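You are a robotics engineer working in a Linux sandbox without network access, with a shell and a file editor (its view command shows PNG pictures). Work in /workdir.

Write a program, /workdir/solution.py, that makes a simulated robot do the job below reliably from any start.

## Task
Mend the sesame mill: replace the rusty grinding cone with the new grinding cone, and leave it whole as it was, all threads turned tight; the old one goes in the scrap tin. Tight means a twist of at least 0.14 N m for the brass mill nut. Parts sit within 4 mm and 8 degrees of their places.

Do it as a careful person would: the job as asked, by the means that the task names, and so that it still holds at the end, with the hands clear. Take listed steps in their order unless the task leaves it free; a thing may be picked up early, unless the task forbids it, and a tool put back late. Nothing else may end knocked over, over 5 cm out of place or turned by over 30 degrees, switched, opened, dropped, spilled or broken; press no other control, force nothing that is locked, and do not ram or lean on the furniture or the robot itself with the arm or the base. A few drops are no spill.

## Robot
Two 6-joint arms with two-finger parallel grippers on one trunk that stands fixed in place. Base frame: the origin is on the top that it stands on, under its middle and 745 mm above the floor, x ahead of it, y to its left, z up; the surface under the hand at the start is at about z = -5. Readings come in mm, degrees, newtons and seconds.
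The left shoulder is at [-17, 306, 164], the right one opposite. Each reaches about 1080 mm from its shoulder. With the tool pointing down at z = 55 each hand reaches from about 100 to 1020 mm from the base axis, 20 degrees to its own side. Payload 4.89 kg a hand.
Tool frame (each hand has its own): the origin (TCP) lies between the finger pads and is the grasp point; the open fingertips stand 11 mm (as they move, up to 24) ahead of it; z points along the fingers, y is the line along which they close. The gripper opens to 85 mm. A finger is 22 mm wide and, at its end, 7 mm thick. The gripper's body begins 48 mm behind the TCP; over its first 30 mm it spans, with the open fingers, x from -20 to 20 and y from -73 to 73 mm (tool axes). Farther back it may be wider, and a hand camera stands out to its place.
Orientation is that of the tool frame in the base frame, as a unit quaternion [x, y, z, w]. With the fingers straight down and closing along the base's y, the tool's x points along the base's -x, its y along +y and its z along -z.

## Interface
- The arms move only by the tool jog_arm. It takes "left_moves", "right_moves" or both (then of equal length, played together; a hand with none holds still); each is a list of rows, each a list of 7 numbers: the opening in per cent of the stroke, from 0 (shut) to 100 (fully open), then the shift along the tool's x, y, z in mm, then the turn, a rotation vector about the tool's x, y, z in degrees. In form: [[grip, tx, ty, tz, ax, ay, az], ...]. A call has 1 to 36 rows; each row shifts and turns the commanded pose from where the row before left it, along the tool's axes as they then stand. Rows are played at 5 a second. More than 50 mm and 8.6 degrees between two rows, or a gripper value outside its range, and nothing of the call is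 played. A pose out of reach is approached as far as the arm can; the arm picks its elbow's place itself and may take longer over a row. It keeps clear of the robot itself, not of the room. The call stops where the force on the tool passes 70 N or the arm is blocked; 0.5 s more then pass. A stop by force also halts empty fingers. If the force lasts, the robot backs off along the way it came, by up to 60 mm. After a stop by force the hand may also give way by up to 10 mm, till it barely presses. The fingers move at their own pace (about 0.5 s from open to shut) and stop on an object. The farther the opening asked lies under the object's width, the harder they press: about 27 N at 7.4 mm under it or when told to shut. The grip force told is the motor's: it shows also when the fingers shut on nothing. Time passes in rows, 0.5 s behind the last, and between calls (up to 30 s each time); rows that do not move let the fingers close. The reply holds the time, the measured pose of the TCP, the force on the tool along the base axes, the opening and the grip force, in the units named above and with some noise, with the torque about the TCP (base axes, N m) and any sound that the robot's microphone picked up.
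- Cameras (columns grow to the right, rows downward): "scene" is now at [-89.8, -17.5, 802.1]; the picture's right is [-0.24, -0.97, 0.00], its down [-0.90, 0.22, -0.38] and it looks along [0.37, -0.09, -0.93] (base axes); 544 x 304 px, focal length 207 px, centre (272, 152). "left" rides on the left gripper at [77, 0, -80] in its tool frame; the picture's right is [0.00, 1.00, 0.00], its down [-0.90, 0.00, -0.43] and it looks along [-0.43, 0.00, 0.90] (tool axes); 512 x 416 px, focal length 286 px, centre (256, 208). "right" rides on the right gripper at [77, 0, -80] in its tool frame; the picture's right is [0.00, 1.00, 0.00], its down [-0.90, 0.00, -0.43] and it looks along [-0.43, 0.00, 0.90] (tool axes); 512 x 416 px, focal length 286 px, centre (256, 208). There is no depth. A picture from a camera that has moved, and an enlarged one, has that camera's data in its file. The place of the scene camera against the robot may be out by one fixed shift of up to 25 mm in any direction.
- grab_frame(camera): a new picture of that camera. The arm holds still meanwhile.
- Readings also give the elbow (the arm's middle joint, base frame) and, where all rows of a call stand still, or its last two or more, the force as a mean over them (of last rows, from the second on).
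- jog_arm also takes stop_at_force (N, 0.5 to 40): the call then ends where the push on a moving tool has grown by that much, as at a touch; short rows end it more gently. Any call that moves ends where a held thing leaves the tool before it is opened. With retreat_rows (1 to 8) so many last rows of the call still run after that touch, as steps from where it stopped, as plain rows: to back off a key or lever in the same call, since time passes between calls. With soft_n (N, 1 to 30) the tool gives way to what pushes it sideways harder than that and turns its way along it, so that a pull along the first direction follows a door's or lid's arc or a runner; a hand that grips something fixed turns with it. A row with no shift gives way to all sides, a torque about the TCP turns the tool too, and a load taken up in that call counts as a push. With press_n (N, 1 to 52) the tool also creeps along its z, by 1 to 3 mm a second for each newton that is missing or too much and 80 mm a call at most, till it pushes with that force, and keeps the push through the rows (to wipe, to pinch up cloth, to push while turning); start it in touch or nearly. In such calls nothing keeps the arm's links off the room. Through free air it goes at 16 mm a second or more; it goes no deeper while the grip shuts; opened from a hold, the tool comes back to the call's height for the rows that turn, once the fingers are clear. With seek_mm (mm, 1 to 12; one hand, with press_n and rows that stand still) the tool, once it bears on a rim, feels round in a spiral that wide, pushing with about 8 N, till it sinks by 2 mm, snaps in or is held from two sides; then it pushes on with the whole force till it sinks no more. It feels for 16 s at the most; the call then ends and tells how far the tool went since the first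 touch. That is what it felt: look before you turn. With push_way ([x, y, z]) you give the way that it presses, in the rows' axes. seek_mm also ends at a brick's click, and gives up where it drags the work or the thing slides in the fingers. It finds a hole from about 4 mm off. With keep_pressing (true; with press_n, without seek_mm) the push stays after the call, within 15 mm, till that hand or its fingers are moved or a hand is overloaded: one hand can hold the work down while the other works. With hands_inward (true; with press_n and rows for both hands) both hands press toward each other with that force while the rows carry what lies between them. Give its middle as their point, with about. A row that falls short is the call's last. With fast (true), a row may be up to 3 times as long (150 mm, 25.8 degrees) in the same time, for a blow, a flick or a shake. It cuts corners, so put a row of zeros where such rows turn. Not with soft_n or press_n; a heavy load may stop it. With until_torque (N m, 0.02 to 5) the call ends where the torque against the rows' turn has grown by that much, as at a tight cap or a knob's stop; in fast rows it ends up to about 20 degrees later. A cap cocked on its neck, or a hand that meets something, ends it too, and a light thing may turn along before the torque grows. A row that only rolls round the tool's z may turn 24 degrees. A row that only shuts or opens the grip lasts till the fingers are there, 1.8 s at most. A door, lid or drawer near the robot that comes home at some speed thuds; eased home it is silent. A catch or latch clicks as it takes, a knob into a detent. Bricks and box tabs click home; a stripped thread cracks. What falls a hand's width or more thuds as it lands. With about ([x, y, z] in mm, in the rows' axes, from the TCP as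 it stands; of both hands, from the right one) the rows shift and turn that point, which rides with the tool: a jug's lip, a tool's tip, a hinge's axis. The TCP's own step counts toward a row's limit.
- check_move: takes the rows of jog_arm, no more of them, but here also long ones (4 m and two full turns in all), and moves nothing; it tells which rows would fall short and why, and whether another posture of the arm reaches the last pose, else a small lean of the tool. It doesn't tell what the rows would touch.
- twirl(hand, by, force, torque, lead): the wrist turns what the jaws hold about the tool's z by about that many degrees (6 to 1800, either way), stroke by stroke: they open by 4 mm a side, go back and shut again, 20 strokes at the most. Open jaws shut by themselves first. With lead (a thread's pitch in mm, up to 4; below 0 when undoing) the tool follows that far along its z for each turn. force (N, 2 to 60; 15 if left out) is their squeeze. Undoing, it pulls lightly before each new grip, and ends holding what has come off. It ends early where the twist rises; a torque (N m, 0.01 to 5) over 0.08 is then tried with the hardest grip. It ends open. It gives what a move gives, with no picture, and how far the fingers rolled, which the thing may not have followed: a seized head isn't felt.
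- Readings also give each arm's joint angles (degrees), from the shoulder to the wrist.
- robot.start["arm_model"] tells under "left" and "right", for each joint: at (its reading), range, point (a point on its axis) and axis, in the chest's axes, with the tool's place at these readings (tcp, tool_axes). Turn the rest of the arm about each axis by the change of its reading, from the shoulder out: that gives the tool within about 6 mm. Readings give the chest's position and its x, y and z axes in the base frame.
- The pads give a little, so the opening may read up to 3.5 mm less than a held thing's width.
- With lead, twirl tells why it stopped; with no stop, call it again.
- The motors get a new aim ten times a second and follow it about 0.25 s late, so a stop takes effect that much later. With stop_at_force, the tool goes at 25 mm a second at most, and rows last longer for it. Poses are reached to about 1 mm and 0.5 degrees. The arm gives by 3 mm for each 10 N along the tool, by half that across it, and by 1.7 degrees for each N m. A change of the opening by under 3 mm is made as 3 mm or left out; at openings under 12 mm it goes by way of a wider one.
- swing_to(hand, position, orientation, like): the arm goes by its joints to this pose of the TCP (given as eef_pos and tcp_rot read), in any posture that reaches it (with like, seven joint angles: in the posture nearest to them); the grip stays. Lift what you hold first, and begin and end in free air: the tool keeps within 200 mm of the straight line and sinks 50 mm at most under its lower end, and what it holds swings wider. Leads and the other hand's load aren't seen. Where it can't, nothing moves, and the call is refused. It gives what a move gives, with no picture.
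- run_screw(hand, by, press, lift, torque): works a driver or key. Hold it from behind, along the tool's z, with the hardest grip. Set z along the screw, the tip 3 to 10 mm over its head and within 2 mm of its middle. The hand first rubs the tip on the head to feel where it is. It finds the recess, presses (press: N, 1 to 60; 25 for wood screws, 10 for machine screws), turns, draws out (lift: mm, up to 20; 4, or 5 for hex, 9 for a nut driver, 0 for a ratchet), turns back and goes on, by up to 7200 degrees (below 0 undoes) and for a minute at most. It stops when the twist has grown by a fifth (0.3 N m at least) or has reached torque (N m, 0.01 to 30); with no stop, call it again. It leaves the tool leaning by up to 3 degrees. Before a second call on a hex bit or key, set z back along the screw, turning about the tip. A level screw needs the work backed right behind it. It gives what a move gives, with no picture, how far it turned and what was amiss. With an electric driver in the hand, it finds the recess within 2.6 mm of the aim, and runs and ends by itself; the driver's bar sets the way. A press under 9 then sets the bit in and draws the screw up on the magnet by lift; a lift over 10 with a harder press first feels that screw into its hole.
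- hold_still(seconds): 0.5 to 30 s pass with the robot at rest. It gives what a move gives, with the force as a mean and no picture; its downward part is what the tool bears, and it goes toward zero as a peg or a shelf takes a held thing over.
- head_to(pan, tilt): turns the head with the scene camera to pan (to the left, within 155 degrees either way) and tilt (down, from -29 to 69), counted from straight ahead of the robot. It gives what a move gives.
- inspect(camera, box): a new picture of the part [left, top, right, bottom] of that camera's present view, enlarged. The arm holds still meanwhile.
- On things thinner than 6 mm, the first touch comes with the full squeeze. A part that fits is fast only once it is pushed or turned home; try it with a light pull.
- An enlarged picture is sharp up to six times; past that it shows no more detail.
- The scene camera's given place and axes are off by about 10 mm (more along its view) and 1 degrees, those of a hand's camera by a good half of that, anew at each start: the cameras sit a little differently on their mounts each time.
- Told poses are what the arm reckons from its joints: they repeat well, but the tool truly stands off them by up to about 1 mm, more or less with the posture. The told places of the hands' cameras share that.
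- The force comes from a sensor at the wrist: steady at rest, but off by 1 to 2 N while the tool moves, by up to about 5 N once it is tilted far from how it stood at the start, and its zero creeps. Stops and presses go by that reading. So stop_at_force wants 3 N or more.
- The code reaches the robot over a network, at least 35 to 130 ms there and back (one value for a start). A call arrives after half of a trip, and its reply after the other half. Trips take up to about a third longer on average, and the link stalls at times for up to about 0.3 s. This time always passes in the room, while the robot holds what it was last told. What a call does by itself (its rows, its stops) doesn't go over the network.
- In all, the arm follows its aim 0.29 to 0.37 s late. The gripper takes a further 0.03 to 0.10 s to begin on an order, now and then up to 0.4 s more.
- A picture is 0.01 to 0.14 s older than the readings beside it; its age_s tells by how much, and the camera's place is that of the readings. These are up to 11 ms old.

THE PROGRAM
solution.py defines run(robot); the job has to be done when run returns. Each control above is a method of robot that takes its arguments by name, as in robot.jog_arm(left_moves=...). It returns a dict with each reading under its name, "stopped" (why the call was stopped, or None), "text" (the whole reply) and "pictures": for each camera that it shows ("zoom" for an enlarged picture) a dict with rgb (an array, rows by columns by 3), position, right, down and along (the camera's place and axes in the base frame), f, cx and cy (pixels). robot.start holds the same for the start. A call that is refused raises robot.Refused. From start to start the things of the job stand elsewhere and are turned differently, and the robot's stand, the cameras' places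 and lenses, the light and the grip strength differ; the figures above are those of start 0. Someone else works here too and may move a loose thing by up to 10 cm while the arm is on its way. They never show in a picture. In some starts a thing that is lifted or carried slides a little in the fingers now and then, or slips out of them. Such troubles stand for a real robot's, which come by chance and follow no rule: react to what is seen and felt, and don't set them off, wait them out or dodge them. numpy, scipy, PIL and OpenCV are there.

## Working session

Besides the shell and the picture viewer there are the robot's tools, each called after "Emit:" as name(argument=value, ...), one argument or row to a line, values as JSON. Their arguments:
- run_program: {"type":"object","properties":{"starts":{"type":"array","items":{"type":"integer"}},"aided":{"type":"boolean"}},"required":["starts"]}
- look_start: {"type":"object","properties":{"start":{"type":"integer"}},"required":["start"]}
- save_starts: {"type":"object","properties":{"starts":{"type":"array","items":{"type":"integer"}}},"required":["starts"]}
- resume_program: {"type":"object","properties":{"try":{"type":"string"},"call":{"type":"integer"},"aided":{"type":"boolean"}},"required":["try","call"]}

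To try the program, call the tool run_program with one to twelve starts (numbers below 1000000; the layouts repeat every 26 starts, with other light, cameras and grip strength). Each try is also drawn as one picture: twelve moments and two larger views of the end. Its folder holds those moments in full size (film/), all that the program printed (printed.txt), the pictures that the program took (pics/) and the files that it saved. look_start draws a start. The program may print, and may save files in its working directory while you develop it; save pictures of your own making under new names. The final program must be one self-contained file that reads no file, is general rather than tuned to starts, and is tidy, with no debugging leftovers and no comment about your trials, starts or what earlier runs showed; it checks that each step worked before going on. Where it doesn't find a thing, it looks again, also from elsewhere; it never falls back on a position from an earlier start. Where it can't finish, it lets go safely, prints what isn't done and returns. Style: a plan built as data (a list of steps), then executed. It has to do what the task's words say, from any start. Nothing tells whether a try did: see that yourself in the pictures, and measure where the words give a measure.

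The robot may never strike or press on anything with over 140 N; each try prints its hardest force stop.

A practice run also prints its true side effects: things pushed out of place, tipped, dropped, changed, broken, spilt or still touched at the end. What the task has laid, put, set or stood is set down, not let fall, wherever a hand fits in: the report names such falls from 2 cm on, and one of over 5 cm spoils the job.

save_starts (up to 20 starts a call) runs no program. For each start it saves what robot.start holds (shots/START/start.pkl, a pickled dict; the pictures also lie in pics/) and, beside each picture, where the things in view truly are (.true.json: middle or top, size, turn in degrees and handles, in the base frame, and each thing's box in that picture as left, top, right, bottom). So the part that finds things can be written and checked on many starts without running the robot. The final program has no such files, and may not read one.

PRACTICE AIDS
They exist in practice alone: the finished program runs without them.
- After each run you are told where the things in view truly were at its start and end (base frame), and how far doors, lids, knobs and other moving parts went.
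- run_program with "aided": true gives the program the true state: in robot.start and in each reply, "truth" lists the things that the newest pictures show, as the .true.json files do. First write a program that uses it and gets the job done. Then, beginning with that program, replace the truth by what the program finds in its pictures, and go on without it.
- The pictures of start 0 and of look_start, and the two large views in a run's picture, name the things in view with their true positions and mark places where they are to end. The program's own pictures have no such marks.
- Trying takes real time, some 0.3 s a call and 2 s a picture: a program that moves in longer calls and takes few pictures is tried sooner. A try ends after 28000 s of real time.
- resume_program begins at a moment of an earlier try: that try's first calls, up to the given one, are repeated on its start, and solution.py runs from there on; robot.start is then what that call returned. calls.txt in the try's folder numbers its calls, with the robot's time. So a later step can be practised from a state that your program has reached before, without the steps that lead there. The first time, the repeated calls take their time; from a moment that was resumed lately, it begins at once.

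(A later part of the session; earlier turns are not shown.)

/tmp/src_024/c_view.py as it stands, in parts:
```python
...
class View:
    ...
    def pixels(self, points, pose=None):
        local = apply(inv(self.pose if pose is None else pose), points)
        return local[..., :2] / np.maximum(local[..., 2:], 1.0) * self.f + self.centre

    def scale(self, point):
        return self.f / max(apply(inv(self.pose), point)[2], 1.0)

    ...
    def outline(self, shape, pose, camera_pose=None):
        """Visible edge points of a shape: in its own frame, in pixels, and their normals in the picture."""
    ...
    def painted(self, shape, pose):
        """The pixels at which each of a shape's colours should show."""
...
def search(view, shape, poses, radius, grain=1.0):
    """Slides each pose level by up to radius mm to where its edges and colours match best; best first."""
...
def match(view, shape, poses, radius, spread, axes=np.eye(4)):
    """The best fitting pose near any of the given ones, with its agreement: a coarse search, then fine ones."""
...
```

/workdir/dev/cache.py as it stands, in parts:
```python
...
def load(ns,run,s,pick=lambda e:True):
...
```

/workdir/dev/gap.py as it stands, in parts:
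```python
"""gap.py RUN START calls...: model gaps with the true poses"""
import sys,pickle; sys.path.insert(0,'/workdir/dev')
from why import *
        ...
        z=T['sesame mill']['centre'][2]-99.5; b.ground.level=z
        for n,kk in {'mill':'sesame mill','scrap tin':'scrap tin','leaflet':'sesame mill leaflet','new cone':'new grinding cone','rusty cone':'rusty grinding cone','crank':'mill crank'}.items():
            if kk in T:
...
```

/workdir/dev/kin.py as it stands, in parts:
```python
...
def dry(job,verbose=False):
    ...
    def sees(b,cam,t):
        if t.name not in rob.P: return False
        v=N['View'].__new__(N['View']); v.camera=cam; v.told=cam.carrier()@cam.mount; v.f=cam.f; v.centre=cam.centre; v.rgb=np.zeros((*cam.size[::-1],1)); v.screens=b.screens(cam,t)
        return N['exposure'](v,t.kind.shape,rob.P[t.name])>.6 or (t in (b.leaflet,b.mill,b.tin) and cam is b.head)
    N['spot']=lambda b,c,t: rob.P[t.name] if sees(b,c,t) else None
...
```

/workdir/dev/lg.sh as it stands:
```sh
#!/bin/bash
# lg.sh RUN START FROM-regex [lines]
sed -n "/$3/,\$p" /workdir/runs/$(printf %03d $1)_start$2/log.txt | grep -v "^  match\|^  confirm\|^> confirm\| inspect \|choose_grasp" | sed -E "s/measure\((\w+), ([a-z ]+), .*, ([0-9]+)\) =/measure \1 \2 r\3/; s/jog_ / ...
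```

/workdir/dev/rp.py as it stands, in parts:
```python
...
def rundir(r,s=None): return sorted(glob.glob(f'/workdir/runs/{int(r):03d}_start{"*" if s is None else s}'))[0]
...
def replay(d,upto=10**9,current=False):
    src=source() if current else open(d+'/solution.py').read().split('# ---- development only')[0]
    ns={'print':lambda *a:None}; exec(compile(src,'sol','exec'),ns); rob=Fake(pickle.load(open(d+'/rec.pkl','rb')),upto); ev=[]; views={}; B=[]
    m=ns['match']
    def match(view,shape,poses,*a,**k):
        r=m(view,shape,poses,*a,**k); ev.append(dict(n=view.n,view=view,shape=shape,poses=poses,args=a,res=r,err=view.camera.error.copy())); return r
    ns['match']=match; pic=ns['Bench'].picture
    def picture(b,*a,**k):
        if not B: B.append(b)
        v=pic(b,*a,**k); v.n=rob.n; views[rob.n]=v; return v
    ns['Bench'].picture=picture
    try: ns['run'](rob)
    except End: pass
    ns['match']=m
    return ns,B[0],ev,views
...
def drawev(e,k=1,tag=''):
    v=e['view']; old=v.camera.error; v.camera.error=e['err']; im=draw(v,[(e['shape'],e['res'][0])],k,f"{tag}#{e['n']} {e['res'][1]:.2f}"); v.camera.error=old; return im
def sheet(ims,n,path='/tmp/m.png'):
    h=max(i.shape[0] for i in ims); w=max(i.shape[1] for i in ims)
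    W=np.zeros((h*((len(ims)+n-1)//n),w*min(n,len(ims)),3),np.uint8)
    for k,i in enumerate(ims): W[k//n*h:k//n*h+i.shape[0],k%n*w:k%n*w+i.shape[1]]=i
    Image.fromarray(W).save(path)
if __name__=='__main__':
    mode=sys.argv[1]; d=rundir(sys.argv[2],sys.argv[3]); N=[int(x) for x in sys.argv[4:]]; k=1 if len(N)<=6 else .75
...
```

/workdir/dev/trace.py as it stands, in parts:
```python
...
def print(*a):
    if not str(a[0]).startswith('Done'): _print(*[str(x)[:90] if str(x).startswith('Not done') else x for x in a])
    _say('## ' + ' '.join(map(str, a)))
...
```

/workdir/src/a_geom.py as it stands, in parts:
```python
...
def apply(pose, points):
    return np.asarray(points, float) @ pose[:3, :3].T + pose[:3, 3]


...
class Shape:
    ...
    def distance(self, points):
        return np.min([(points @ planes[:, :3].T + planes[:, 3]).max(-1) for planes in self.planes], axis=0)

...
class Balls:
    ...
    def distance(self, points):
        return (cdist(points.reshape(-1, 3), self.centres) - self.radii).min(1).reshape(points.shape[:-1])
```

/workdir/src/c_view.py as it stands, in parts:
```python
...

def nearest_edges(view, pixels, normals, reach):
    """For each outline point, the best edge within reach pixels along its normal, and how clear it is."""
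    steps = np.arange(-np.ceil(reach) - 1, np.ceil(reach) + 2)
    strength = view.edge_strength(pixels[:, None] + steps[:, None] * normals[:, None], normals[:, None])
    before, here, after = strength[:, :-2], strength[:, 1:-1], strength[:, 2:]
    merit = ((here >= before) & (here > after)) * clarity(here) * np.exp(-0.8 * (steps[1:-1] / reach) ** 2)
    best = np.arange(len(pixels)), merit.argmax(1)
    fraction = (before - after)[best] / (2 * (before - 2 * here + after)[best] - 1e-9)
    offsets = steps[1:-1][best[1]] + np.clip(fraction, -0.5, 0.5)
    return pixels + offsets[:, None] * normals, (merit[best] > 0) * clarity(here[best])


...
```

View /tmp/m.png

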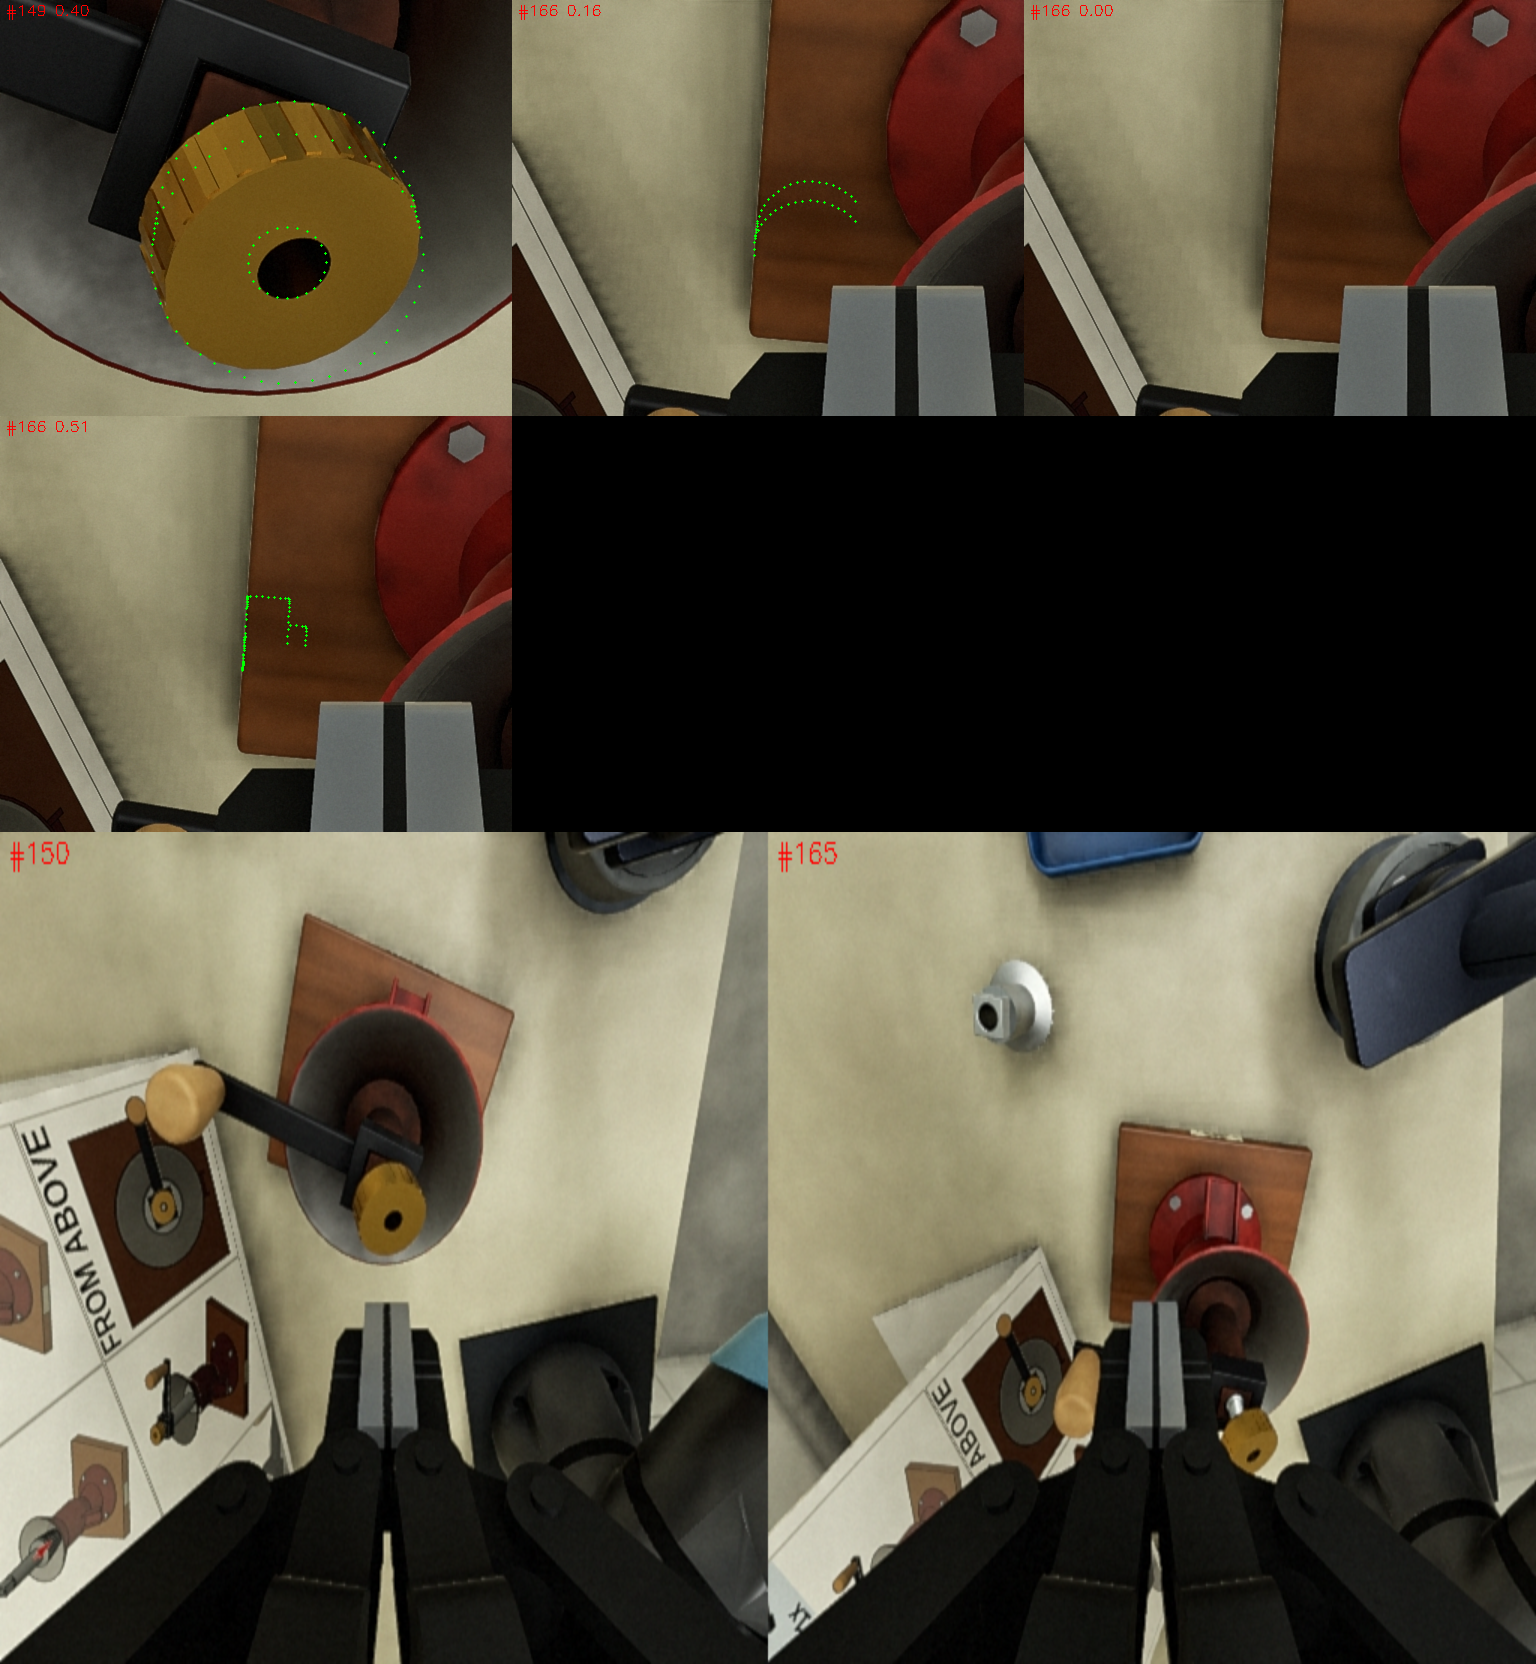

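```bash
cd /workdir && cat dev/slips.py; cat > /tmp/t10.py <<'EOF'
import glob,re,numpy as np
n=0;tot=0
for d in sorted(glob.glob('/workdir/runs/0*_start*')):
    try: L=open(d+'/log.txt').read().split('\n')
    except: continue
    tot+=1
    mill=None; part=None
    for i,l in enumerate(L):
        m=re.search(r'TRUE sesame mill \(\[(.*?)\]',l)
        if m: mill=np.array(eval(m[1]))-(0,0,99.5)
        m=re.match(r'> take\(([a-z ]+)',l)
        if m: part=m[1]
        if l.startswith('## Setback') and ('held thing left' in l or 'slipped' in l) and mill is not None and part:
            key={'nut':'brass mill nut','crank':'mill crank','rusty cone':'rusty grinding cone','new cone':'new grinding cone'}[part]
            at=[re.search(r'\[([-\d., ]+)\] F',x) for x in L[max(0,i-8):i]]; at=[a for a in at if a]
            at=np.array(eval(at[-1][1]))-mill if at else np.zeros(3)
            j=i
            while j<len(L) and not (j>i and re.search("stop_at_force",L[j])): j+=1
            t=[re.search(r'TRUE %s \(\[(.*?)\], (.*?), (.*?)\)'%key,x) for x in L[:j]]; t=[x for x in t if x][-1]
            p=np.array(eval(t[1]))-mill
            print(d[14:],part,'tcp r%.0f z%.0f'%(np.hypot(*at[:2]),at[2]),'-> r%.0f z%.0f tilt %s'%(np.hypot(*p[:2]),p[2],t[3]))
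print(tot)
EOF
python /tmp/t10.py
```

```text
import glob,re
seen=set(); alls=set(); t0=0
for f in sorted(glob.glob('runs/*/log.txt')):
    L=open(f).read().split('\n'); s=f.split('start')[1].split('/')[0]; take='nut'; nt=0
    if any('nut is tight' in l for l in L): alls.add(s)
    for i,l in enumerate(L):
        if l.startswith('> take'): take=l[7:-1]; nt+=1
        if l.startswith('  reach_for'): 
            m=re.search(r't(\d+\.\d)',L[i+1]); t0=float(m[1]) if m else 0
        if ('left the tool' in l and '#' in l[:8] and not l.startswith('##')) or 'has slipped' in l:
            part=take.split(',')[0]; key={'nut':'nut','crank':'crank','rusty cone':'rusty','new cone':'new grind'}.get(part,'?')
            after=[x.strip()[5:] for x in L[i:i+40] if 'TRUE' in x and key in x][:2]
            m=re.search(r't(\d+\.\d) jog_ (\w+) .*?(\[.*?\]) F.*row (\d+)',l)
            print(f[5:-8],nt,take,m and (round(float(m[1])-t0,1),m[2],m[3],m[4]),after[-1:] and after[-1].split('(')[1]); seen.add(s)
print(sorted(seen,key=int),len(alls|seen))
016_start11 new cone tcp r243 z310 -> r241 z50 tilt 0
017_start5 new cone tcp r202 z388 -> r204 z50 tilt 0
018_start15 new cone tcp r272 z275 -> r319 z20 tilt 99
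018_start3 rusty cone tcp r387 z412 -> r288 z20 tilt 99
022_start15 crank tcp r282 z194 -> r295 z22 tilt 0
023_start24 new cone tcp r99 z245 -> r298 z20 tilt 99
024_start31 nut tcp r159 z275 -> r452 z14 tilt 90
024_start31 nut tcp r328 z72 -> r266 z14 tilt 90
025_start6 nut tcp r1 z272 -> r0 z200 tilt 0
025_start6 rusty cone tcp r381 z201 -> r302 z50 tilt 0
025_start6 nut tcp r540 z73 -> r540 z8 tilt 0
025_start6 nut tcp r539 z72 -> r539 z8 tilt 0
025_start6 nut tcp r540 z224 -> r509 z-732 tilt 0
025_start9 nut tcp r1 z273 -> r0 z200 tilt 0
025_start9 crank tcp r374 z96 -> r420 z22 tilt 0
026_start147 new cone tcp r170 z74 -> r160 z18 tilt 99
026_start147 new cone tcp r329 z73 -> r333 z18 tilt 99
026_start147 new cone tcp r329 z82 -> r333 z18 tilt 99
026_start147 new cone tcp r282 z136 -> r337 z18 tilt 99
026_start203 crank tcp r314 z72 -> r328 z16 tilt 83
026_start203 crank tcp r343 z131 -> r354 z16 tilt 83
026_start69 nut tcp r2 z263 -> r3 z202 tilt 23
101
```

```bash
cd /workdir && dev/lg.sh 26 147 "Done: measure the mill" 400 175 | grep -v "grab_frame\|spot(\|measure scene\|recover\|reach_for\|find(\|> take\|leaflet\|crock" | head -130
```

```text
## Done: measure the mill.
> travel((101.34 -71.64 300.00 y-9.4 t180.0)
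 #32 t71.4 l7 g100  [100.7,-71.9,300.4] F[0.5,0.0,0.0] M[0.01,0.07,0.01] w85.1 f0.1 r-119.8  
 measure left new cone r25 [(54.02 -76.00 20.95 y-110.2 t99.5),0.68]
> travel((140.22 -73.82 100.52 y3.8 t170.3)
 #34 t77.9 l6 g45  [140.7,-74.0,100.9] F[-0.4,-0.3,0.9] M[0.03,-0.1,0.01] w38.0 f0.1 r-115.6  
 measure left new cone r12 [(54.21 -75.64 20.48 y-109.8 t99.4),0.67]
> travel((140.33 -73.08 99.98 y3.7 t170.4)
 #36 t83.1 l2 g45  [140.3,-73.0,99.9] F[-0.2,-0.6,1.3] M[0.07,-0.06,0.0] w38.0 f0.1 r-115.7  
 #37 t87.0 l4 g45 {S} [126.8,-71.7,21.0] F[0.2,-0.4,0.9] M[0.12,-0.04,0.0] w38.0 f0.1 r-114.3  
 TRUE scrap tin ([150.0,-191.0,-3.0],-107.0,None)
 TRUE scrap tin ([150.0,-191.0,8.0],-107.0,0)
 #38 t88.4 l2 g0  [126.8,-71.8,21.0] F[0.6,-0.9,0.8] M[0.1,0.02,0.0] w23.9 f35.7 r-114.3  
 TRUE new grinding cone ([104.0,-73.0,12.0],-108.0,99)
 TRUE scrap tin ([150.0,-191.0,-3.0],-106.0,None)
 TRUE scrap tin ([150.0,-191.0,8.0],-106.0,0)
 #39 t90.0 l4 g0  [127.4,-71.0,67.4] F[0.3,-0.2,0.5] M[0.02,0.01,-0.01] w0.0 f29.2 r-114.4 STOP stopped in row 4 (left hand): the held thing left the tool
 TRUE new grinding cone ([139.0,-68.0,12.0],-109.0,99)
## Setback: stopped in row 4 (left hand): the held thing left the tool
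 #40 t92.2 l7 g0  [127.4,-70.4,147.8] F[-0.4,-0.8,0.3] M[0.1,-0.08,-0.02] w0.0 f28.4 r-114.5  
 TRUE new grinding cone ([139.0,-68.0,12.0],-110.0,99)
> travel((54.83 -75.32 300.00 y-14.9 t180.0)
 #41 t94.3 l6 g0  [54.6,-75.1,300.9] F[0.1,0.6,-0.4] M[-0.08,0.02,0.0] w0.0 f29.6 r-120.0  
 measure left new cone r35 [(89.22 -69.36 21.76 y-108.2 t99.5),0.64]
> travel((151.28 -64.00 101.63 y1.9 t173.9)
 #44 t105.6 l7 g45  [151.2,-63.6,101.9] F[0.2,-0.2,0.4] M[0.04,0.03,0.01] w38.0 f0.1 r-113.0  
 measure left new cone r12 [(89.36 -68.77 20.55 y-111.7 t99.4),0.76]
> travel((151.46 -69.50 100.31 y0.7 t174.3)
 #46 t110.8 l2 g45  [151.1,-69.5,100.3] F[0.2,-0.2,0.0] M[0.05,0.02,0.0] w38.0 f0.0 r-112.6  
 #47 t114.7 l4 g45 {S} [158.9,-68.5,20.1] F[-0.3,0.3,0.4] M[-0.02,-0.05,0.01] w38.0 f0.0 r-113.5  
 #48 t116.0 l2 g0  [159.0,-68.5,20.0] F[0.1,0.4,0.3] M[-0.05,-0.01,0.0] w23.9 f35.4 r-113.5  
 TRUE new grinding cone ([138.0,-69.0,12.0],-111.0,99)
 #49 t117.5 l4 g0  [159.0,-68.2,67.0] F[0.0,0.6,-2.9] M[-0.08,-0.08,-0.01] w23.9 f35.9 r-113.4  
 TRUE new grinding cone ([139.0,-68.0,59.0],-111.0,99)
> put(new cone,on the table)
 measure_hold() = True hold [-69.5   -0.21  -6.97] rv [55.29  0.29]
> travel((404.58 -240.04 66.90 y-149.7 t174.3)
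 #52 t128.5 l36 g0  [403.9,-241.1,199.6] F[-0.2,-0.7,-0.9] M[0.08,0.01,0.0] w23.9 f35.5 r80.4  
 TRUE new grinding cone ([421.0,-231.0,192.0],100.0,99)
 #53 t130.5 l6 g0  [404.9,-240.7,66.8] F[0.3,-0.3,-0.6] M[0.03,0.06,0.02] w23.9 f35.7 r80.2  
 TRUE new grinding cone ([422.0,-231.0,59.0],100.0,99)
 measure_hold() = True hold [-69.27  -0.05  -6.92] rv [55.37  0.1 ]
 #56 t132.6 l1 g0  [404.7,-239.9,66.8] F[0.2,-0.2,1.3] M[0.05,-0.01,0.01] w0.0 f29.1 r80.3 STOP stopped in row 1 (left hand): the held thing left the tool
 TRUE new grinding cone ([383.0,-255.0,12.0],107.0,99)
## Setback: stopped in row 1 (left hand): the held thing left the tool
 #57 t133.3 l7 g0  [404.6,-239.8,75.4] F[-0.2,-0.6,0.5] M[0.09,-0.05,0.0] w0.0 f28.6 r80.3 STOP stopped in row 1 (left hand): the held thing left the tool
## Setback: stopped in row 1 (left hand): the held thing left the tool
 #58 t135.4 l7 g0  [404.3,-239.3,155.6] F[0.0,-0.8,0.6] M[0.12,-0.02,0.0] w0.0 f29.3 r80.3  
> travel((465.03 -205.16 300.00 y-136.7 t180.0)
 #59 t137.3 l5 g0  [464.5,-205.0,300.8] F[-0.2,-0.7,0.3] M[0.1,-0.04,-0.01] w0.0 f28.9 r90.1  
 measure left new cone r35 [(421.75 -224.43 21.13 y106.1 t99.2),0.55]
 measure left new cone r35 [None,0.10]
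> travel((372.24 -261.33 101.16 y-142.1 t174.1)
 #63 t151.1 l7 g45  [372.1,-261.3,100.5] F[0.4,-0.9,0.8] M[0.16,0.04,0.0] w38.0 f0.0 r91.5  
 measure left new cone r12 [(421.41 -224.71 20.28 y105.7 t99.3),0.65]
> travel((371.59 -261.48 100.19 y-142.2 t174.2)
 #65 t156.3 l2 g45  [371.4,-261.4,100.1] F[0.6,-0.9,1.4] M[0.16,0.05,0.01] w38.0 f0.0 r91.0  
 #66 t160.2 l4 g45 {S} [365.8,-267.9,20.4] F[0.1,0.2,1.3] M[-0.01,-0.02,0.02] w38.0 f0.1 r91.7  
 #67 t161.5 l2 g0  [365.7,-267.9,20.5] F[0.5,0.6,2.0] M[0.02,0.06,0.01] w23.9 f36.3 r91.8  
 #68 t163.1 l4 g0  [365.6,-267.8,67.4] F[0.1,-0.7,-1.2] M[0.07,0.04,-0.01] w23.9 f35.7 r91.8  
 TRUE new grinding cone ([382.0,-255.0,59.0],107.0,99)
> put(new cone,on the table)
 measure_hold() = True hold [-70.35   0.04  -6.97] rv [55.34 -0.14]
> travel((403.71 -240.23 66.76 y-150.1 t174.5)
 #71 t167.1 l4 g0  [404.0,-239.9,67.2] F[0.0,-0.9,-1.6] M[0.1,0.04,-0.01] w23.9 f36.0 r80.3  
 TRUE new grinding cone ([422.0,-229.0,59.0],99.0,99)
 measure_hold() = True hold [-70.08  -0.1   -6.59] rv [55.34 -0.09]
 #74 t168.8 l1 g0  [403.9,-240.0,67.2] F[0.1,-0.8,-1.5] M[0.09,0.04,-0.01] w23.9 f36.2 r80.3  
 #75 t171.1 l2 g0 {S} [403.9,-240.0,26.5] F[0.4,-0.6,-1.1] M[0.06,0.09,0.02] w23.9 f35.7 r80.3  
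 TRUE new grinding cone ([422.0,-229.0,18.0],99.0,99)
 #76 t172.1 l1 g0  [403.8,-239.9,26.4] F[0.3,-0.5,-1.1] M[0.03,0.07,0.02] w23.9 f35.5 r80.3  
 #77 t173.4 l3 g0  [403.9,-239.9,26.5] F[0.4,-0.5,-1.3] M[0.05,0.08,0.02] w23.9 f34.9 r80.3  
 #78 t175.0 l4 g0 {S} [403.5,-239.8,20.8] F[0.0,-0.5,-0.7] M[0.05,0.03,0.01] w23.9 f36.0 r80.3  
 TRUE new grinding cone ([422.0,-229.0,13.0],99.0,99)
 #79 t176.3 l3 g0  [403.5,-239.8,20.8] F[-0.1,-0.5,-1.0] M[0.05,0.02,0.02] w23.9 f35.8 r80.3  
 #80 t177.4 l2 g0 {S} [403.6,-239.8,20.7] F[-0.1,0.1,3.2] M[-0.01,0.11,0.0] w23.9 f35.7 r80.2  
 TRUE new grinding cone ([422.0,-229.0,12.0],100.0,99)
 #81 t178.8 l3 g0  [403.6,-239.8,20.7] F[0.2,-0.3,3.6] M[0.01,0.15,0.01] w23.9 f36.0 r80.2  
 lower((403.94 -240.01 22.10 y-150.1 t174.5),0.00) = True
> let_go()
 #82 t180.7 l2 g47  [403.4,-239.7,20.8] F[0.1,-0.7,1.0] M[0.11,-0.02,0.02] w40.5 f0.1 r80.3  
 #83 t182.2 l4 g47  [411.0,-236.2,99.0] F[-0.1,-0.8,0.8] M[0.13,-0.05,-0.01] w40.5 f0.1 r79.7  
 measure left new cone r12 [(464.24 -204.45 20.21 y97.7 t99.3),0.63]
> travel((351.67 -268.20 82.41 y-149.0 t140.6)
 #85 t189.2 l11 g45  [351.6,-268.6,82.0] F[-0.4,1.2,-2.5] M[-0.01,-0.23,-0.11] w37.3 f0.1 r100.5  
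 measure left new cone r12 [(464.77 -204.19 20.29 y97.8 t99.4),0.72]
> travel((352.27 -268.21 82.29 y-149.4 t140.6)
 #87 t193.8 l2 g45  [352.5,-268.2,82.0] F[-1.2,1.0,-2.3] M[-0.01,-0.29,-0.13] w37.3 f0.0 r100.4  
 #88 t197.8 l4 g45 {S} [397.1,-243.7,20.2] F[-1.2,0.8,-2.0] M[0.0,-0.28,-0.12] w37.3 f0.1 r95.6  
 #89 t199.1 l2 g0  [396.9,-243.7,20.1] F[-1.5,0.3,-2.1] M[0.0,-0.27,-0.13] w23.9 f35.2 r95.6  
 TRUE new grinding cone ([422.0,-229.0,12.0],99.0,99)
 #90 t200.8 l4 g0  [397.5,-243.2,67.0] F[-0.8,1.3,-4.5] M[-0.07,-0.24,-0.14] w23.9 f35.9 r95.5  
 TRUE new grinding cone ([422.0,-229.0,59.0],99.0,99)
> put(new cone,on the table)
 measure_hold() = True hold [-60.62   0.01  49.1 ] rv [49.67 -0.17]
> travel((412.72 -169.98 115.33 y52.6 t119.9)
 #92 t207.7 l31 g0  [410.2,-181.4,129.5] F[-1.8,0.8,-4.0] M[0.27,-0.44,-0.23] w0.0 f26.1 r-22.3 STOP stopped in row 25 (left hand): the held thing left the tool
 TRUE new grinding cone ([558.0,-92.0,15.0],-69.0,96)
## Setback: stopped in row 25 (left hand): the held thing left the tool
 #93 t209.8 l7 g0  [410.3,-181.5,209.9] F[-2.3,1.5,-4.2] M[0.24,-0.47,-0.31] w0.0 f26.1 r-22.2  
 TRUE new grinding cone ([558.0,-83.0,12.0],-68.0,99)
> travel((439.49 -190.91 300.00 y102.6 t180.0)
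 #94 t213.3 l13 g0  [439.0,-191.1,300.7] F[-0.1,-0.3,0.4] M[0.05,-0.04,0.0] w0.0 f26.0 r-30.2  
 measure left new cone r35 [(510.87 -98.53 20.46 y-92.8 t99.1),0.65]
> travel((614.13 -64.80 94.92 y-161.7 t155.9)
 #97 t225.2 l18 g45  [538.8,-120.7,182.0] F[0.3,-0.7,1.0] M[0.11,0.0,-0.01] w38.0 f0.1 r12.5 STOP stopped in row 12 (left hand): the arm was blocked (hand on something outside
## Setback: stopped in row 12 (left hand): the arm was blocked (hand on something outside)
 #98 t227.3 l7 g45  [538.8,-120.4,262.0] F[-0.3,-1.1,0.9] M[0.15,-0.08,-0.03] w38.0 f0.2 r12.4  ['the left wrist leant on something,up to 17 N']
> travel((510.87 -98.53 300.00 y142.2 t180.0)
 #99 t229.5 l6 g45  [510.9,-98.5,299.6] F[0.2,-0.1,0.3] M[0.02,0.01,0.01] w38.0 f0.0 r-0.2  ['the left wrist leant on something,up to 11 N']
 measure left new cone r35 [(510.57 -97.86 21.07 y-93.1 t99.1),0.66]
> travel((613.99 -64.62 95.52 y-161.7 t155.9)
 #102 t239.1 l13 g45  [556.3,-86.4,209.5] F[0.6,-0.5,1.6] M[0.09,0.02,0.0] w38.0 f0.0 r19.3 STOP stopped in row 8 (left hand): the arm was blocked (hand on something outside)
## Setback: stopped in row 8 (left hand): the arm was blocked (hand on something outside)
 #103 t240.1 l7 g45  [554.8,-86.2,210.0] F[0.7,-0.7,1.3] M[0.12,0.04,0.0] w38.0 f0.1 r19.4 STOP stopped in row 2 (left hand): the arm was blocked
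## Setback: stopped in row 2 (left hand): the arm was blocked
 #104 t242.4 l7 g45  [555.1,-86.6,290.2] F[0.4,-0.3,1.0] M[0.05,0.01,-0.01] w38.0 f0.1 r19.4  
## Not done: have the new cone standing ready; unscrew the nut and lay it aside; lift off the crank and lay it aside; put the rusty cone in the scrap tin; fit the new cone; fi
## calls 104 cpu 103
```

```bash
cd /workdir && cat > /tmp/t11.py <<'EOF'
import sys; sys.path.insert(0,'/workdir/dev')
from rp import *
N,b,ev,views=replay(rundir(26,147),33); g=b.ground
GRID,beyond,UP,norm=[N[k] for k in('GRID','beyond','UP','norm')]
v=[v for n,v in views.items() if v.camera is b.head and abs(v.f-b.head.f)<1]; print([x.n for x in v]); v=v[2]
top=N['sample'](v.smooth,v.pixels(g.points)).astype(np.uint8)
im=np.full((*g.bare.shape,3),40,np.uint8); im[beyond(g.walls,GRID)<0]=70; im[beyond(g.outline,GRID)<0]=110; im[g.bare]=200
for t,c in zip(b.things.values(),[(0,0,160),(255,0,0),(0,160,0),(0,200,255),(0,0,0),(0,0,160),(255,0,255)]):
    if t.pose is not None: im[t.distance(g.points+5*UP)<2]=c
for a in (im,top): a[norm(GRID-(558,-83))<12]=(255,0,0)
sheet([cv2.resize(np.ascontiguousarray(a[::-1,::-1]),None,fx=2,fy=2) for a in (top,im)],2)
print(beyond(g.walls,np.array([[558,-83.]])))
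EOF
python /tmp/t11.py
```

```text
[1, 4, 6, 7]
[-42.31369063]
```

View /tmp/m.png

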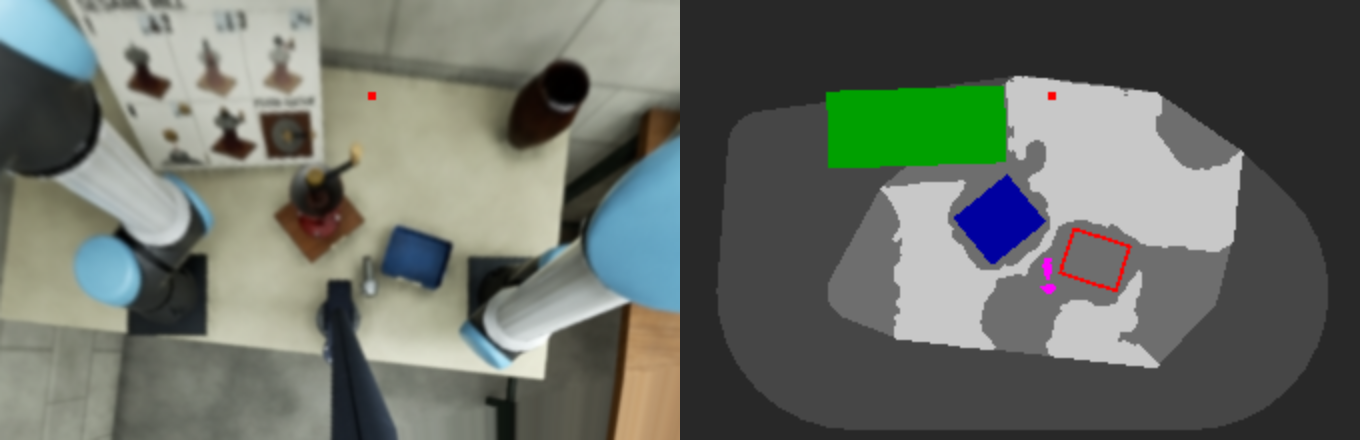

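```bash
cd /workdir && cat > dev/feat.py <<'EOF'
import sys; sys.path.insert(0,'/workdir/dev')
from rp import *
from multiprocessing import Pool
cv2.setNumThreads(1)
KEY={'nut':'brass mill nut','crank':'mill crank','rusty cone':'rusty grinding cone','new cone':'new grinding cone','mill':'sesame mill','scrap tin':'scrap tin','leaflet':'sesame mill leaflet'}
def go(job):
    d=rundir(*job); N,b,ev,views=replay(d); rec=pickle.load(open(d+'/rec.pkl','rb')); norm,apply=N['norm'],N['apply']
    T=[]
    for nm,k,rep in rec:
        t=None if isinstance(rep,str) else rep.get('truth'); t=t['things'] if isinstance(t,dict) else t or []
        T.append({x['name']:np.array(x.get('centre',x.get('top'))) for x in t})
    out=[]
    for e in ev:
        name=[k for k,v in N['KINDS'].items() if v.shape is e['shape']][0]; v=e['view']; v.camera.error=e['err']; pose,sc=e['res']; sh=e['shape']
        if sc<.25: continue
        t=T[e['n']].get(KEY[name]); mid=apply(pose,sh.middle)
        pts,px,nr=v.outline(sh,pose); s=v.scale(mid); w=max(.3*s,1.0); tg,cl=N['nearest_edges'](v,px,nr,w)
        out.append(dict(job=job,n=e['n'],name=name,cam=v.camera.name,score=sc,radius=e['args'][0],err=None if t is None else float(norm((t-mid)[:2])),px=px,nr=nr,merit=cl*np.exp(-.5*(norm(tg-px)/w)**2),scale=s,
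            col=[N['sample'](v.hues[k],sp[None]).mean() for k,sp in v.painted(sh,pose)],rgb=[N['sample'](v.smooth,sp[None])[0] for k,sp in v.painted(sh,pose)],expo=N['exposure'](v,sh,pose),tilt=N['tilt_of'](pose),im=cv2.imencode('.jpg',drawev(e,.5,'%d/%d'%job))[1]))
    return out
if __name__=='__main__':
    jobs=[(25,s) for s in (1,2,4,6,7,8,9,10)]+[(26,s) for s in (69,147,201,203,207)]+[(24,31),(24,43),(24,95)]
    pickle.dump(sum(Pool(2).map(go,jobs,1),[]),open('/tmp/feat.pkl','wb'))
EOF
OMP_NUM_THREADS=1 python dev/feat.py > /tmp/feat.log 2>&1 &
dev/lg.sh 26 207 "Done: fit the crank" 24 175; dev/lg.sh 26 203 "Setback: stopped in row 4" 200 175 | grep -B14 -A12 "did not close"
```

```text
## Done: fit the crank.
> take(nut,on the mill)
> reach_for(nut,on the mill)
> travel((330.10 -234.96 101.74 y-156.2 t180.0)
 #222 t416.4 l14 g52  [329.4,-234.9,101.2] F[0.6,0.1,0.8] M[-0.01,0.07,0.0] w44.4 f0.1 r80.2  
 measure left nut r12 [(329.86 -235.18 -4.97 y2.4 t0.0),0.81]
> travel((329.86 -235.18 101.74 y-147.6 t180.0)
 #224 t420.4 l3 g52  [329.6,-235.8,101.1] F[0.9,-0.3,1.0] M[0.07,0.12,0.0] w44.4 f0.0 r89.0  
 #225 t424.4 l4 g52 {S} [329.7,-235.6,22.1] F[0.6,0.1,0.9] M[0.0,0.09,0.01] w44.4 f0.1 r89.0  
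 TRUE brass mill nut ([330.0,-155.0,3.0],-174.0,0)
 reach_for(nut,on the mill) = 30
 #226 t426.0 l2 g0  [329.7,-235.7,21.9] F[0.7,0.2,0.9] M[-0.01,0.1,0.01] w0.0 f31.1 r89.0  
## Setback: the fingers did not close on the nut as they should.
> recover()
 #227 t428.2 l7 g0  [329.5,-235.5,101.3] F[0.2,0.0,0.3] M[0.02,0.02,0.0] w0.0 f30.5 r89.1  
> take(nut,on the mill)
> reach_for(nut,on the mill)
> travel((329.86 -235.18 101.74 y-147.6 t180.0)
 #228 t429.7 l2 g52  [330.0,-235.6,101.3] F[0.2,0.4,0.2] M[-0.03,0.0,-0.01] w44.0 f0.0 r89.0  
 measure left nut r12 [None,0.00]
 #230 grab_frame {'camera': 'left'} 
 measure left nut r35 [(329.97 -154.61 -4.97 y6.5 t0.0),0.52]
 measure left nut r35 [None,0.35]
 spot(left,nut) = (329.97 -154.61 -4.97 y6.5 t0.0)
 #250 grab_frame {'camera': 'left'} 
 measure left crank r35 [(434.45 -279.16 -1.11 y-120.7 t0.0),0.73]
 spot(left,crank) = (434.45 -279.16 -1.11 y-120.7 t0.0)
> take(crank,on the mill)
> reach_for(crank,on the mill)
> travel((434.45 -279.16 105.42 y-120.7 t180.0)
 #252 t474.1 l30 g54  [434.2,-279.2,104.6] F[-0.7,1.2,0.6] M[-0.18,-0.08,0.03] w46.2 f0.1 r111.4  
 measure left crank r12 [(433.96 -279.52 -1.11 y-120.7 t0.0),0.77]
> travel((433.96 -279.52 105.42 y-120.7 t180.0)
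 #254 t477.8 l2 g54  [434.2,-279.3,104.9] F[-0.5,1.1,0.5] M[-0.15,-0.05,0.03] w46.2 f0.0 r111.4  
 #255 t481.6 l4 g54 {S} [433.6,-279.5,25.2] F[-0.8,0.9,0.4] M[-0.15,-0.09,0.03] w46.2 f0.0 r111.5  
 TRUE mill crank ([360.0,-254.0,21.0],-135.0,0)
 reach_for(crank,on the mill) = 32
 #256 t482.9 l2 g0  [433.6,-279.5,25.3] F[-0.8,0.8,0.6] M[-0.13,-0.1,0.03] w0.0 f25.3 r111.5  
## Setback: the fingers did not close on the crank as they should.
> recover()
 #257 t484.9 l7 g0  [433.5,-279.4,105.8] F[-0.2,0.5,-0.2] M[-0.09,-0.01,0.0] w0.0 f25.5 r111.5  
> take(crank,on the mill)
> reach_for(crank,on the mill)
> travel((433.96 -279.52 105.42 y-120.7 t180.0)
 #258 t486.1 l2 g54  [434.3,-279.6,104.6] F[-0.6,0.9,0.1] M[-0.14,-0.08,0.01] w46.2 f0.1 r111.6  
 measure left crank r12 [None,0.05]
 #260 grab_frame {'camera': 'left'} 
 measure left crank r35 [(388.75 -224.25 -1.11 y-134.4 t0.0),0.74]
 spot(left,crank) = (388.75 -224.25 -1.11 y-134.4 t0.0)
> travel((388.75 -224.25 105.42 y-134.4 t180.0)
 #262 t495.9 l4 g54  [388.4,-223.8,105.0] F[-0.6,1.0,0.2] M[-0.13,-0.09,0.03] w46.2 f0.1 r98.1  
```

```bash
cd /workdir && grep -n "DROP\|TRUE brass\|TRUE sesame mill (\|grab_frame" runs/025_start7/log.txt | sed -n '1,200p' | grep -A8 "DROP nut" | cut -c1-140 | head -40; grep -m2 "TRUE sesame mill (" runs/025_start7/log.txt
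```

```text
210:## DROP nut
219:     #103 grab_frame {'camera': 'right'} 
268:     #117 grab_frame {'camera': 'right'} 
292:     #123 grab_frame {'camera': 'right'} 
316:     #129 grab_frame {'camera': 'right'} 
          TRUE sesame mill ([206.0, 224.0, 92.0], -145.0, 0)
```

```bash
cd /workdir && sed -n 200,212p runs/025_start7/log.txt | cut -c1-200; python dev/rp.py raw 25 7 102 103 117 123
```

```text
> put(nut, on the table)
     #98 inspect {'camera': 'right', 'box': [170, 231, 332, 362]} 
  match(., [(205.95 223.88 235.95 y164.8 t0.3) ..9], 8, [5 ..6], (206.30 224.30 264.70 y40.5 t179.7)) = [(205.37 223.58 236.43 y163.7 t0.5), 0.98]
  measure_hold() = True hold [-1.08 -0.15 28.27] rv [0.29 0.18]
> travel((225.94 19.89 65.23 y-3.2 t179.7), [(225.94 19.89 20.23 y-3.2 t179.7), (225.55 20.15 100.23 y-3.2 t179.7)])
     #99 t198.7 jog_ r4 g0  [216.1, 122.3, 232.4] F[0.5, 0.2, -1.1] M[-0.03, 0.08, 0.01] w39.9 f0.0 r-139.4  ['heard: thud']
          TRUE mill crank ([172.0, 199.0, 180.0], -145.0, 4)
          TRUE brass mill nut ([188.0, 207.0, 120.0], -62.0, 125)
          TRUE rusty grinding cone ([207.0, 224.0, 125.0], -145.0, 0)
     #100 t200.1 jog_ r2 g0  [216.1, 122.3, 232.4] F[0.8, 0.2, -1.0] M[-0.02, 0.14, 0.01] w0.0 f23.8 r-139.4  
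## DROP nut
## Setback: left the tool.
> recover()Traceback (most recent call last):
  File "/workdir/dev/rp.py", line 55, in <module>
    im=cv2.resize(list(unpack(rec[n][2])['pictures'].values())[0]['rgb'],None,fx=k,fy=k,interpolation=cv2.INTER_AREA); cv2.putText(im,f'#{n}',(5,15),0,.5,(255,0,0),1); ims.append(im)
                  ~~~~~~~~~~~~~~~~~~~~~~~~~~~~~~~~~~~~~~~~~~~~^^^
IndexError: list index out of range
```

View /tmp/m.png

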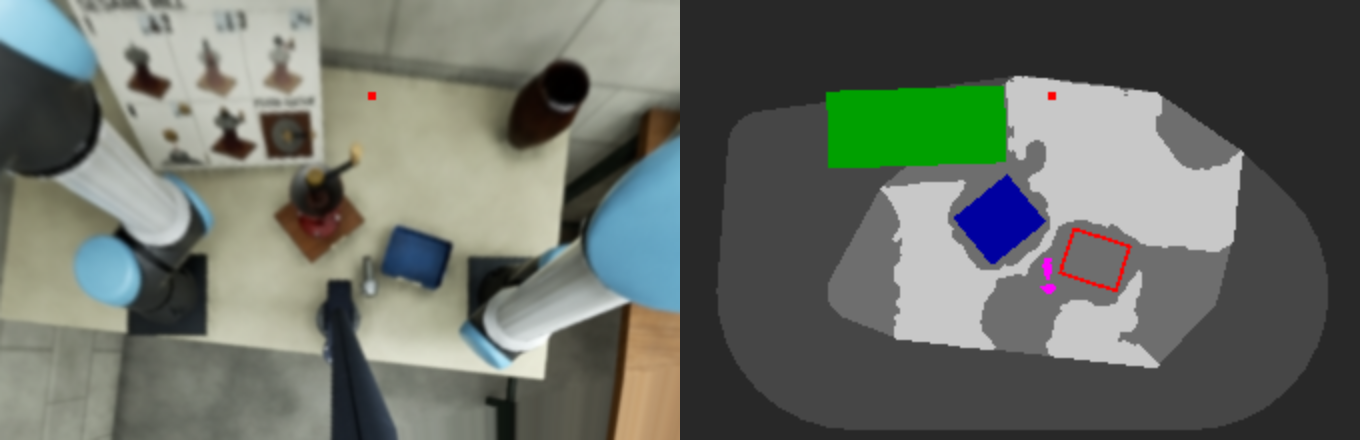

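```bash
cd /workdir && cat src/a_geom.py; cat /tmp/feat.log; ls -la /tmp/feat.pkl; python dev/rp.py raw 25 7 103 117 123
```

```text
from collections import namedtuple
from contextlib import suppress
from functools import lru_cache
from itertools import product

import cv2
import numpy as np
from scipy import ndimage
from scipy.optimize import least_squares
from scipy.spatial import ConvexHull
from scipy.spatial.distance import cdist
from scipy.spatial.transform import Rotation


# ---------------------------------------------------------------- poses (4 x 4, mm, degrees)

def shift(x=0.0, y=0.0, z=0.0):
    pose = np.eye(4)
    pose[:3, 3] = x, y, z
    return pose


def turn(x=0.0, y=0.0, z=0.0):
    pose = np.eye(4)
    pose[:3, :3] = cv2.Rodrigues(np.radians([float(x), float(y), float(z)]))[0]
    return pose


def inv(pose):
    return np.linalg.inv(pose)


def apply(pose, points):
    return np.asarray(points, float) @ pose[:3, :3].T + pose[:3, 3]


def rotvec(pose):
    return Rotation.from_matrix(pose[:3, :3]).as_rotvec(degrees=True)


def yaw_of(pose):
    return np.degrees(np.arctan2(pose[1, 0], pose[0, 0]))


def tilt_of(pose):
    return np.degrees(np.arccos(np.clip(pose[2, 2], -1, 1)))


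def wrap(angle, period=360.0):
    return (angle + period / 2) % period - period / 2


def norm(vectors):
    return np.linalg.norm(vectors, axis=-1)


def apart(a, b):
    return norm(a[:3, 3] - b[:3, 3])


# ---------------------------------------------------------------- shapes

def ring(radius, z, sides=32, x=0.0):
    angle = np.arange(sides) * 2 * np.pi / sides
    return np.c_[x + radius * np.cos(angle), radius * np.sin(angle), np.full(sides, z)]


def lathe(*profile, sides=32, x=0.0):
    return np.vstack([ring(radius, z, sides, x) for radius, z in profile])


def oblong(half_x, half_y, z):
    return np.array([[half_x, half_y, z], [-half_x, half_y, z], [-half_x, -half_y, z], [half_x, -half_y, z]], float)


def rounded(half_x, half_y, radius, *heights):
    return np.vstack([corner + ring(radius, 0, 12) for z in heights
                      for corner in oblong(half_x - radius, half_y - radius, z)])


def block(xs, ys, zs):
    return np.array([[x, y, z] for x in xs for y in ys for z in zs], float)


class Shape:
    """Convex solids plus outlines drawn on them; tells which edges a camera would see.

    marks are (closed outline, normal of its face); screens hide edges but show none;
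    paint lists (colour, surface points of that colour), of which the share tint can be counted on to show.
    """

    def __init__(self, solids=(), marks=(), screens=(), paint=(), tint=0.4, spacing=1.5):
        self.paint, self.tint, self.planes, edges = paint, tint, [], []
        for index, corners in enumerate([*solids, *screens]):
            hull = ConvexHull(corners)
            self.planes.append(np.unique(hull.equations.round(5), axis=0))
            if index < len(solids):
                edges += self._hull_edges(hull)
        for outline, normal in marks:
            edges += [(a, b, normal, normal, True) for a, b in zip(outline, np.roll(outline, 1, axis=0))]
        rows = []
        for a, b, left, right, sharp in edges:
            count = max(1, round(norm(b - a) / spacing))
            rows += [[*(a + (b - a) * (k + 0.5) / count), *(b - a) / norm(b - a), *left, *right, sharp]
                     for k in range(count)]
        rows = np.reshape(rows, (-1, 13))
        self.points, self.tangents, self.left, self.right = np.split(rows[:, :12], 4, axis=1)
        self.sharp = rows[:, 12] > 0
        self.corners = np.vstack([*solids, *screens])
        self.middle, self.size = (self.corners.min(0) + self.corners.max(0)) / 2, np.ptp(self.corners, axis=0)
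        self.grain = max(min(self.size.min() / 24, 3.0), (self.size.max() - 200) / 25)

    @staticmethod
    def _hull_edges(hull):
        edges = []
        for face, neighbours in enumerate(hull.neighbors):
            for k, other in enumerate(neighbours):
                left, right = hull.equations[face, :3], hull.equations[other, :3]
                if other > face and left @ right < 0.9999:
                    a, b = hull.points[np.delete(hull.simplices[face], k)]
                    edges.append((a, b, left, right, left @ right < 0.7))
        return edges

    def hides(self, points, eye, margin=-0.2):
        hidden = np.zeros(len(points), bool)
        for planes in self.planes:
            near = points @ planes[:, :3].T + planes[:, 3] - margin
            far = planes[:, :3] @ eye + planes[:, 3] - margin
            cut = near / (near - far + 1e-12)
            enter = np.where(near > 0, np.where(far > 0, 2.0, cut), 0.0).max(1)
            leave = np.where((near <= 0) & (far > 0), cut, 1.0).min(1)
            hidden |= enter < leave
        return hidden

    def distance(self, points):
        return np.min([(points @ planes[:, :3].T + planes[:, 3]).max(-1) for planes in self.planes], axis=0)

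    def edges_seen(self, eye):
        sight = eye - self.points
        left, right = (sight * self.left).sum(1) > 0, (sight * self.right).sum(1) > 0
        index = np.flatnonzero((left != right) | (self.sharp & left))
        index = index[~self.hides(self.points[index], eye)]
        return self.points[index], self.tangents[index]


class Balls:
    """Balls, given as rows of (x, y, z, radius), that like a Shape can be in the way of a look or a move."""

    def __init__(self, *clusters):
        rows = np.vstack([cluster.reshape(-1, 4) for cluster in clusters])
        self.centres, self.radii = rows[:, :3], rows[:, 3]

    def hides(self, points, eye, margin=0.0):
        sights, offsets = points - eye, self.centres - eye
        lengths = norm(sights)[:, None]
        along = sights @ offsets.T / lengths
        return ((along > 0) & (along < lengths) & (norm(offsets) ** 2 - along ** 2 < (self.radii + margin) ** 2)).any(1)

    def distance(self, points):
        return (cdist(points.reshape(-1, 3), self.centres) - self.radii).min(1).reshape(points.shape[:-1])
ls: cannot access '/tmp/feat.pkl': No such file or directory
```

View /tmp/m.png

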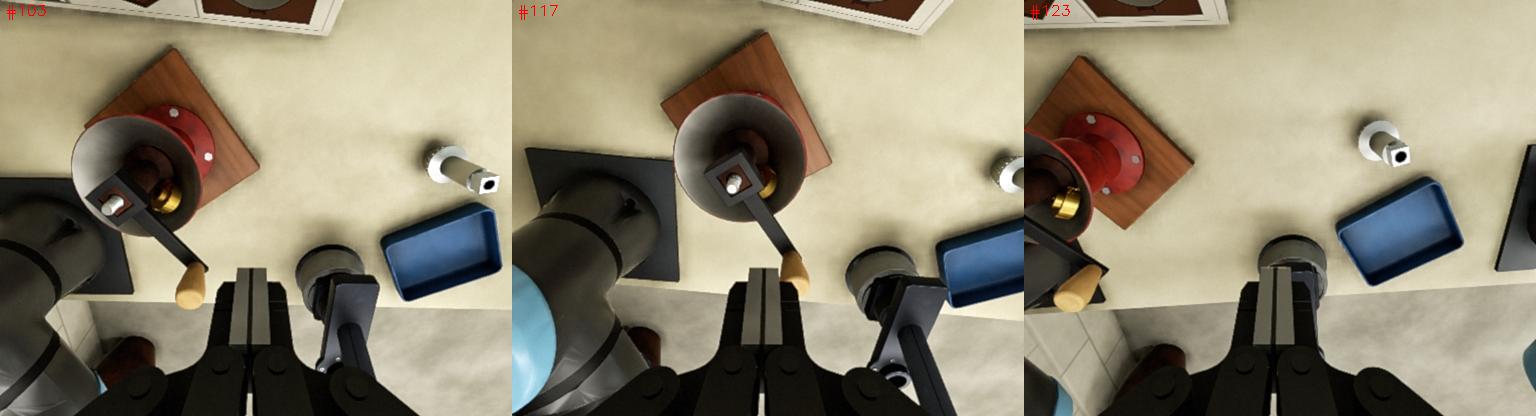

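```bash
cd /workdir && for i in $(seq 56); do [ -f /tmp/feat.pkl ] && break; sleep 10; done; ls -la /tmp/feat.pkl; cat /tmp/feat.log
```

```text
Still running in the background as job /tmp/bash_jobs.1000/5d6eb04bde13 (pid 9125).
```

```bash
ls -la /tmp/feat.pkl; cat /tmp/feat.log; ps aux --sort=-%cpu | head -5 | cut -c1-150; free -m
```

```text
USER       PID %CPU %MEM    VSZ   RSS TTY      STAT START   TIME COMMAND
agent     9227 14.1  0.0   7696  3348 ?        S    03:22   0:01 sleep 10
root        51  3.6  0.0      0     0 ?        S    Jan03  12:39 [kswapd0]
               total        used        free      shared  buff/cache   available
Mem:            3984        1810        2235          13         126        2174
Swap:              0           0           0ls: cannot access '/tmp/feat.pkl': No such file or directory
```

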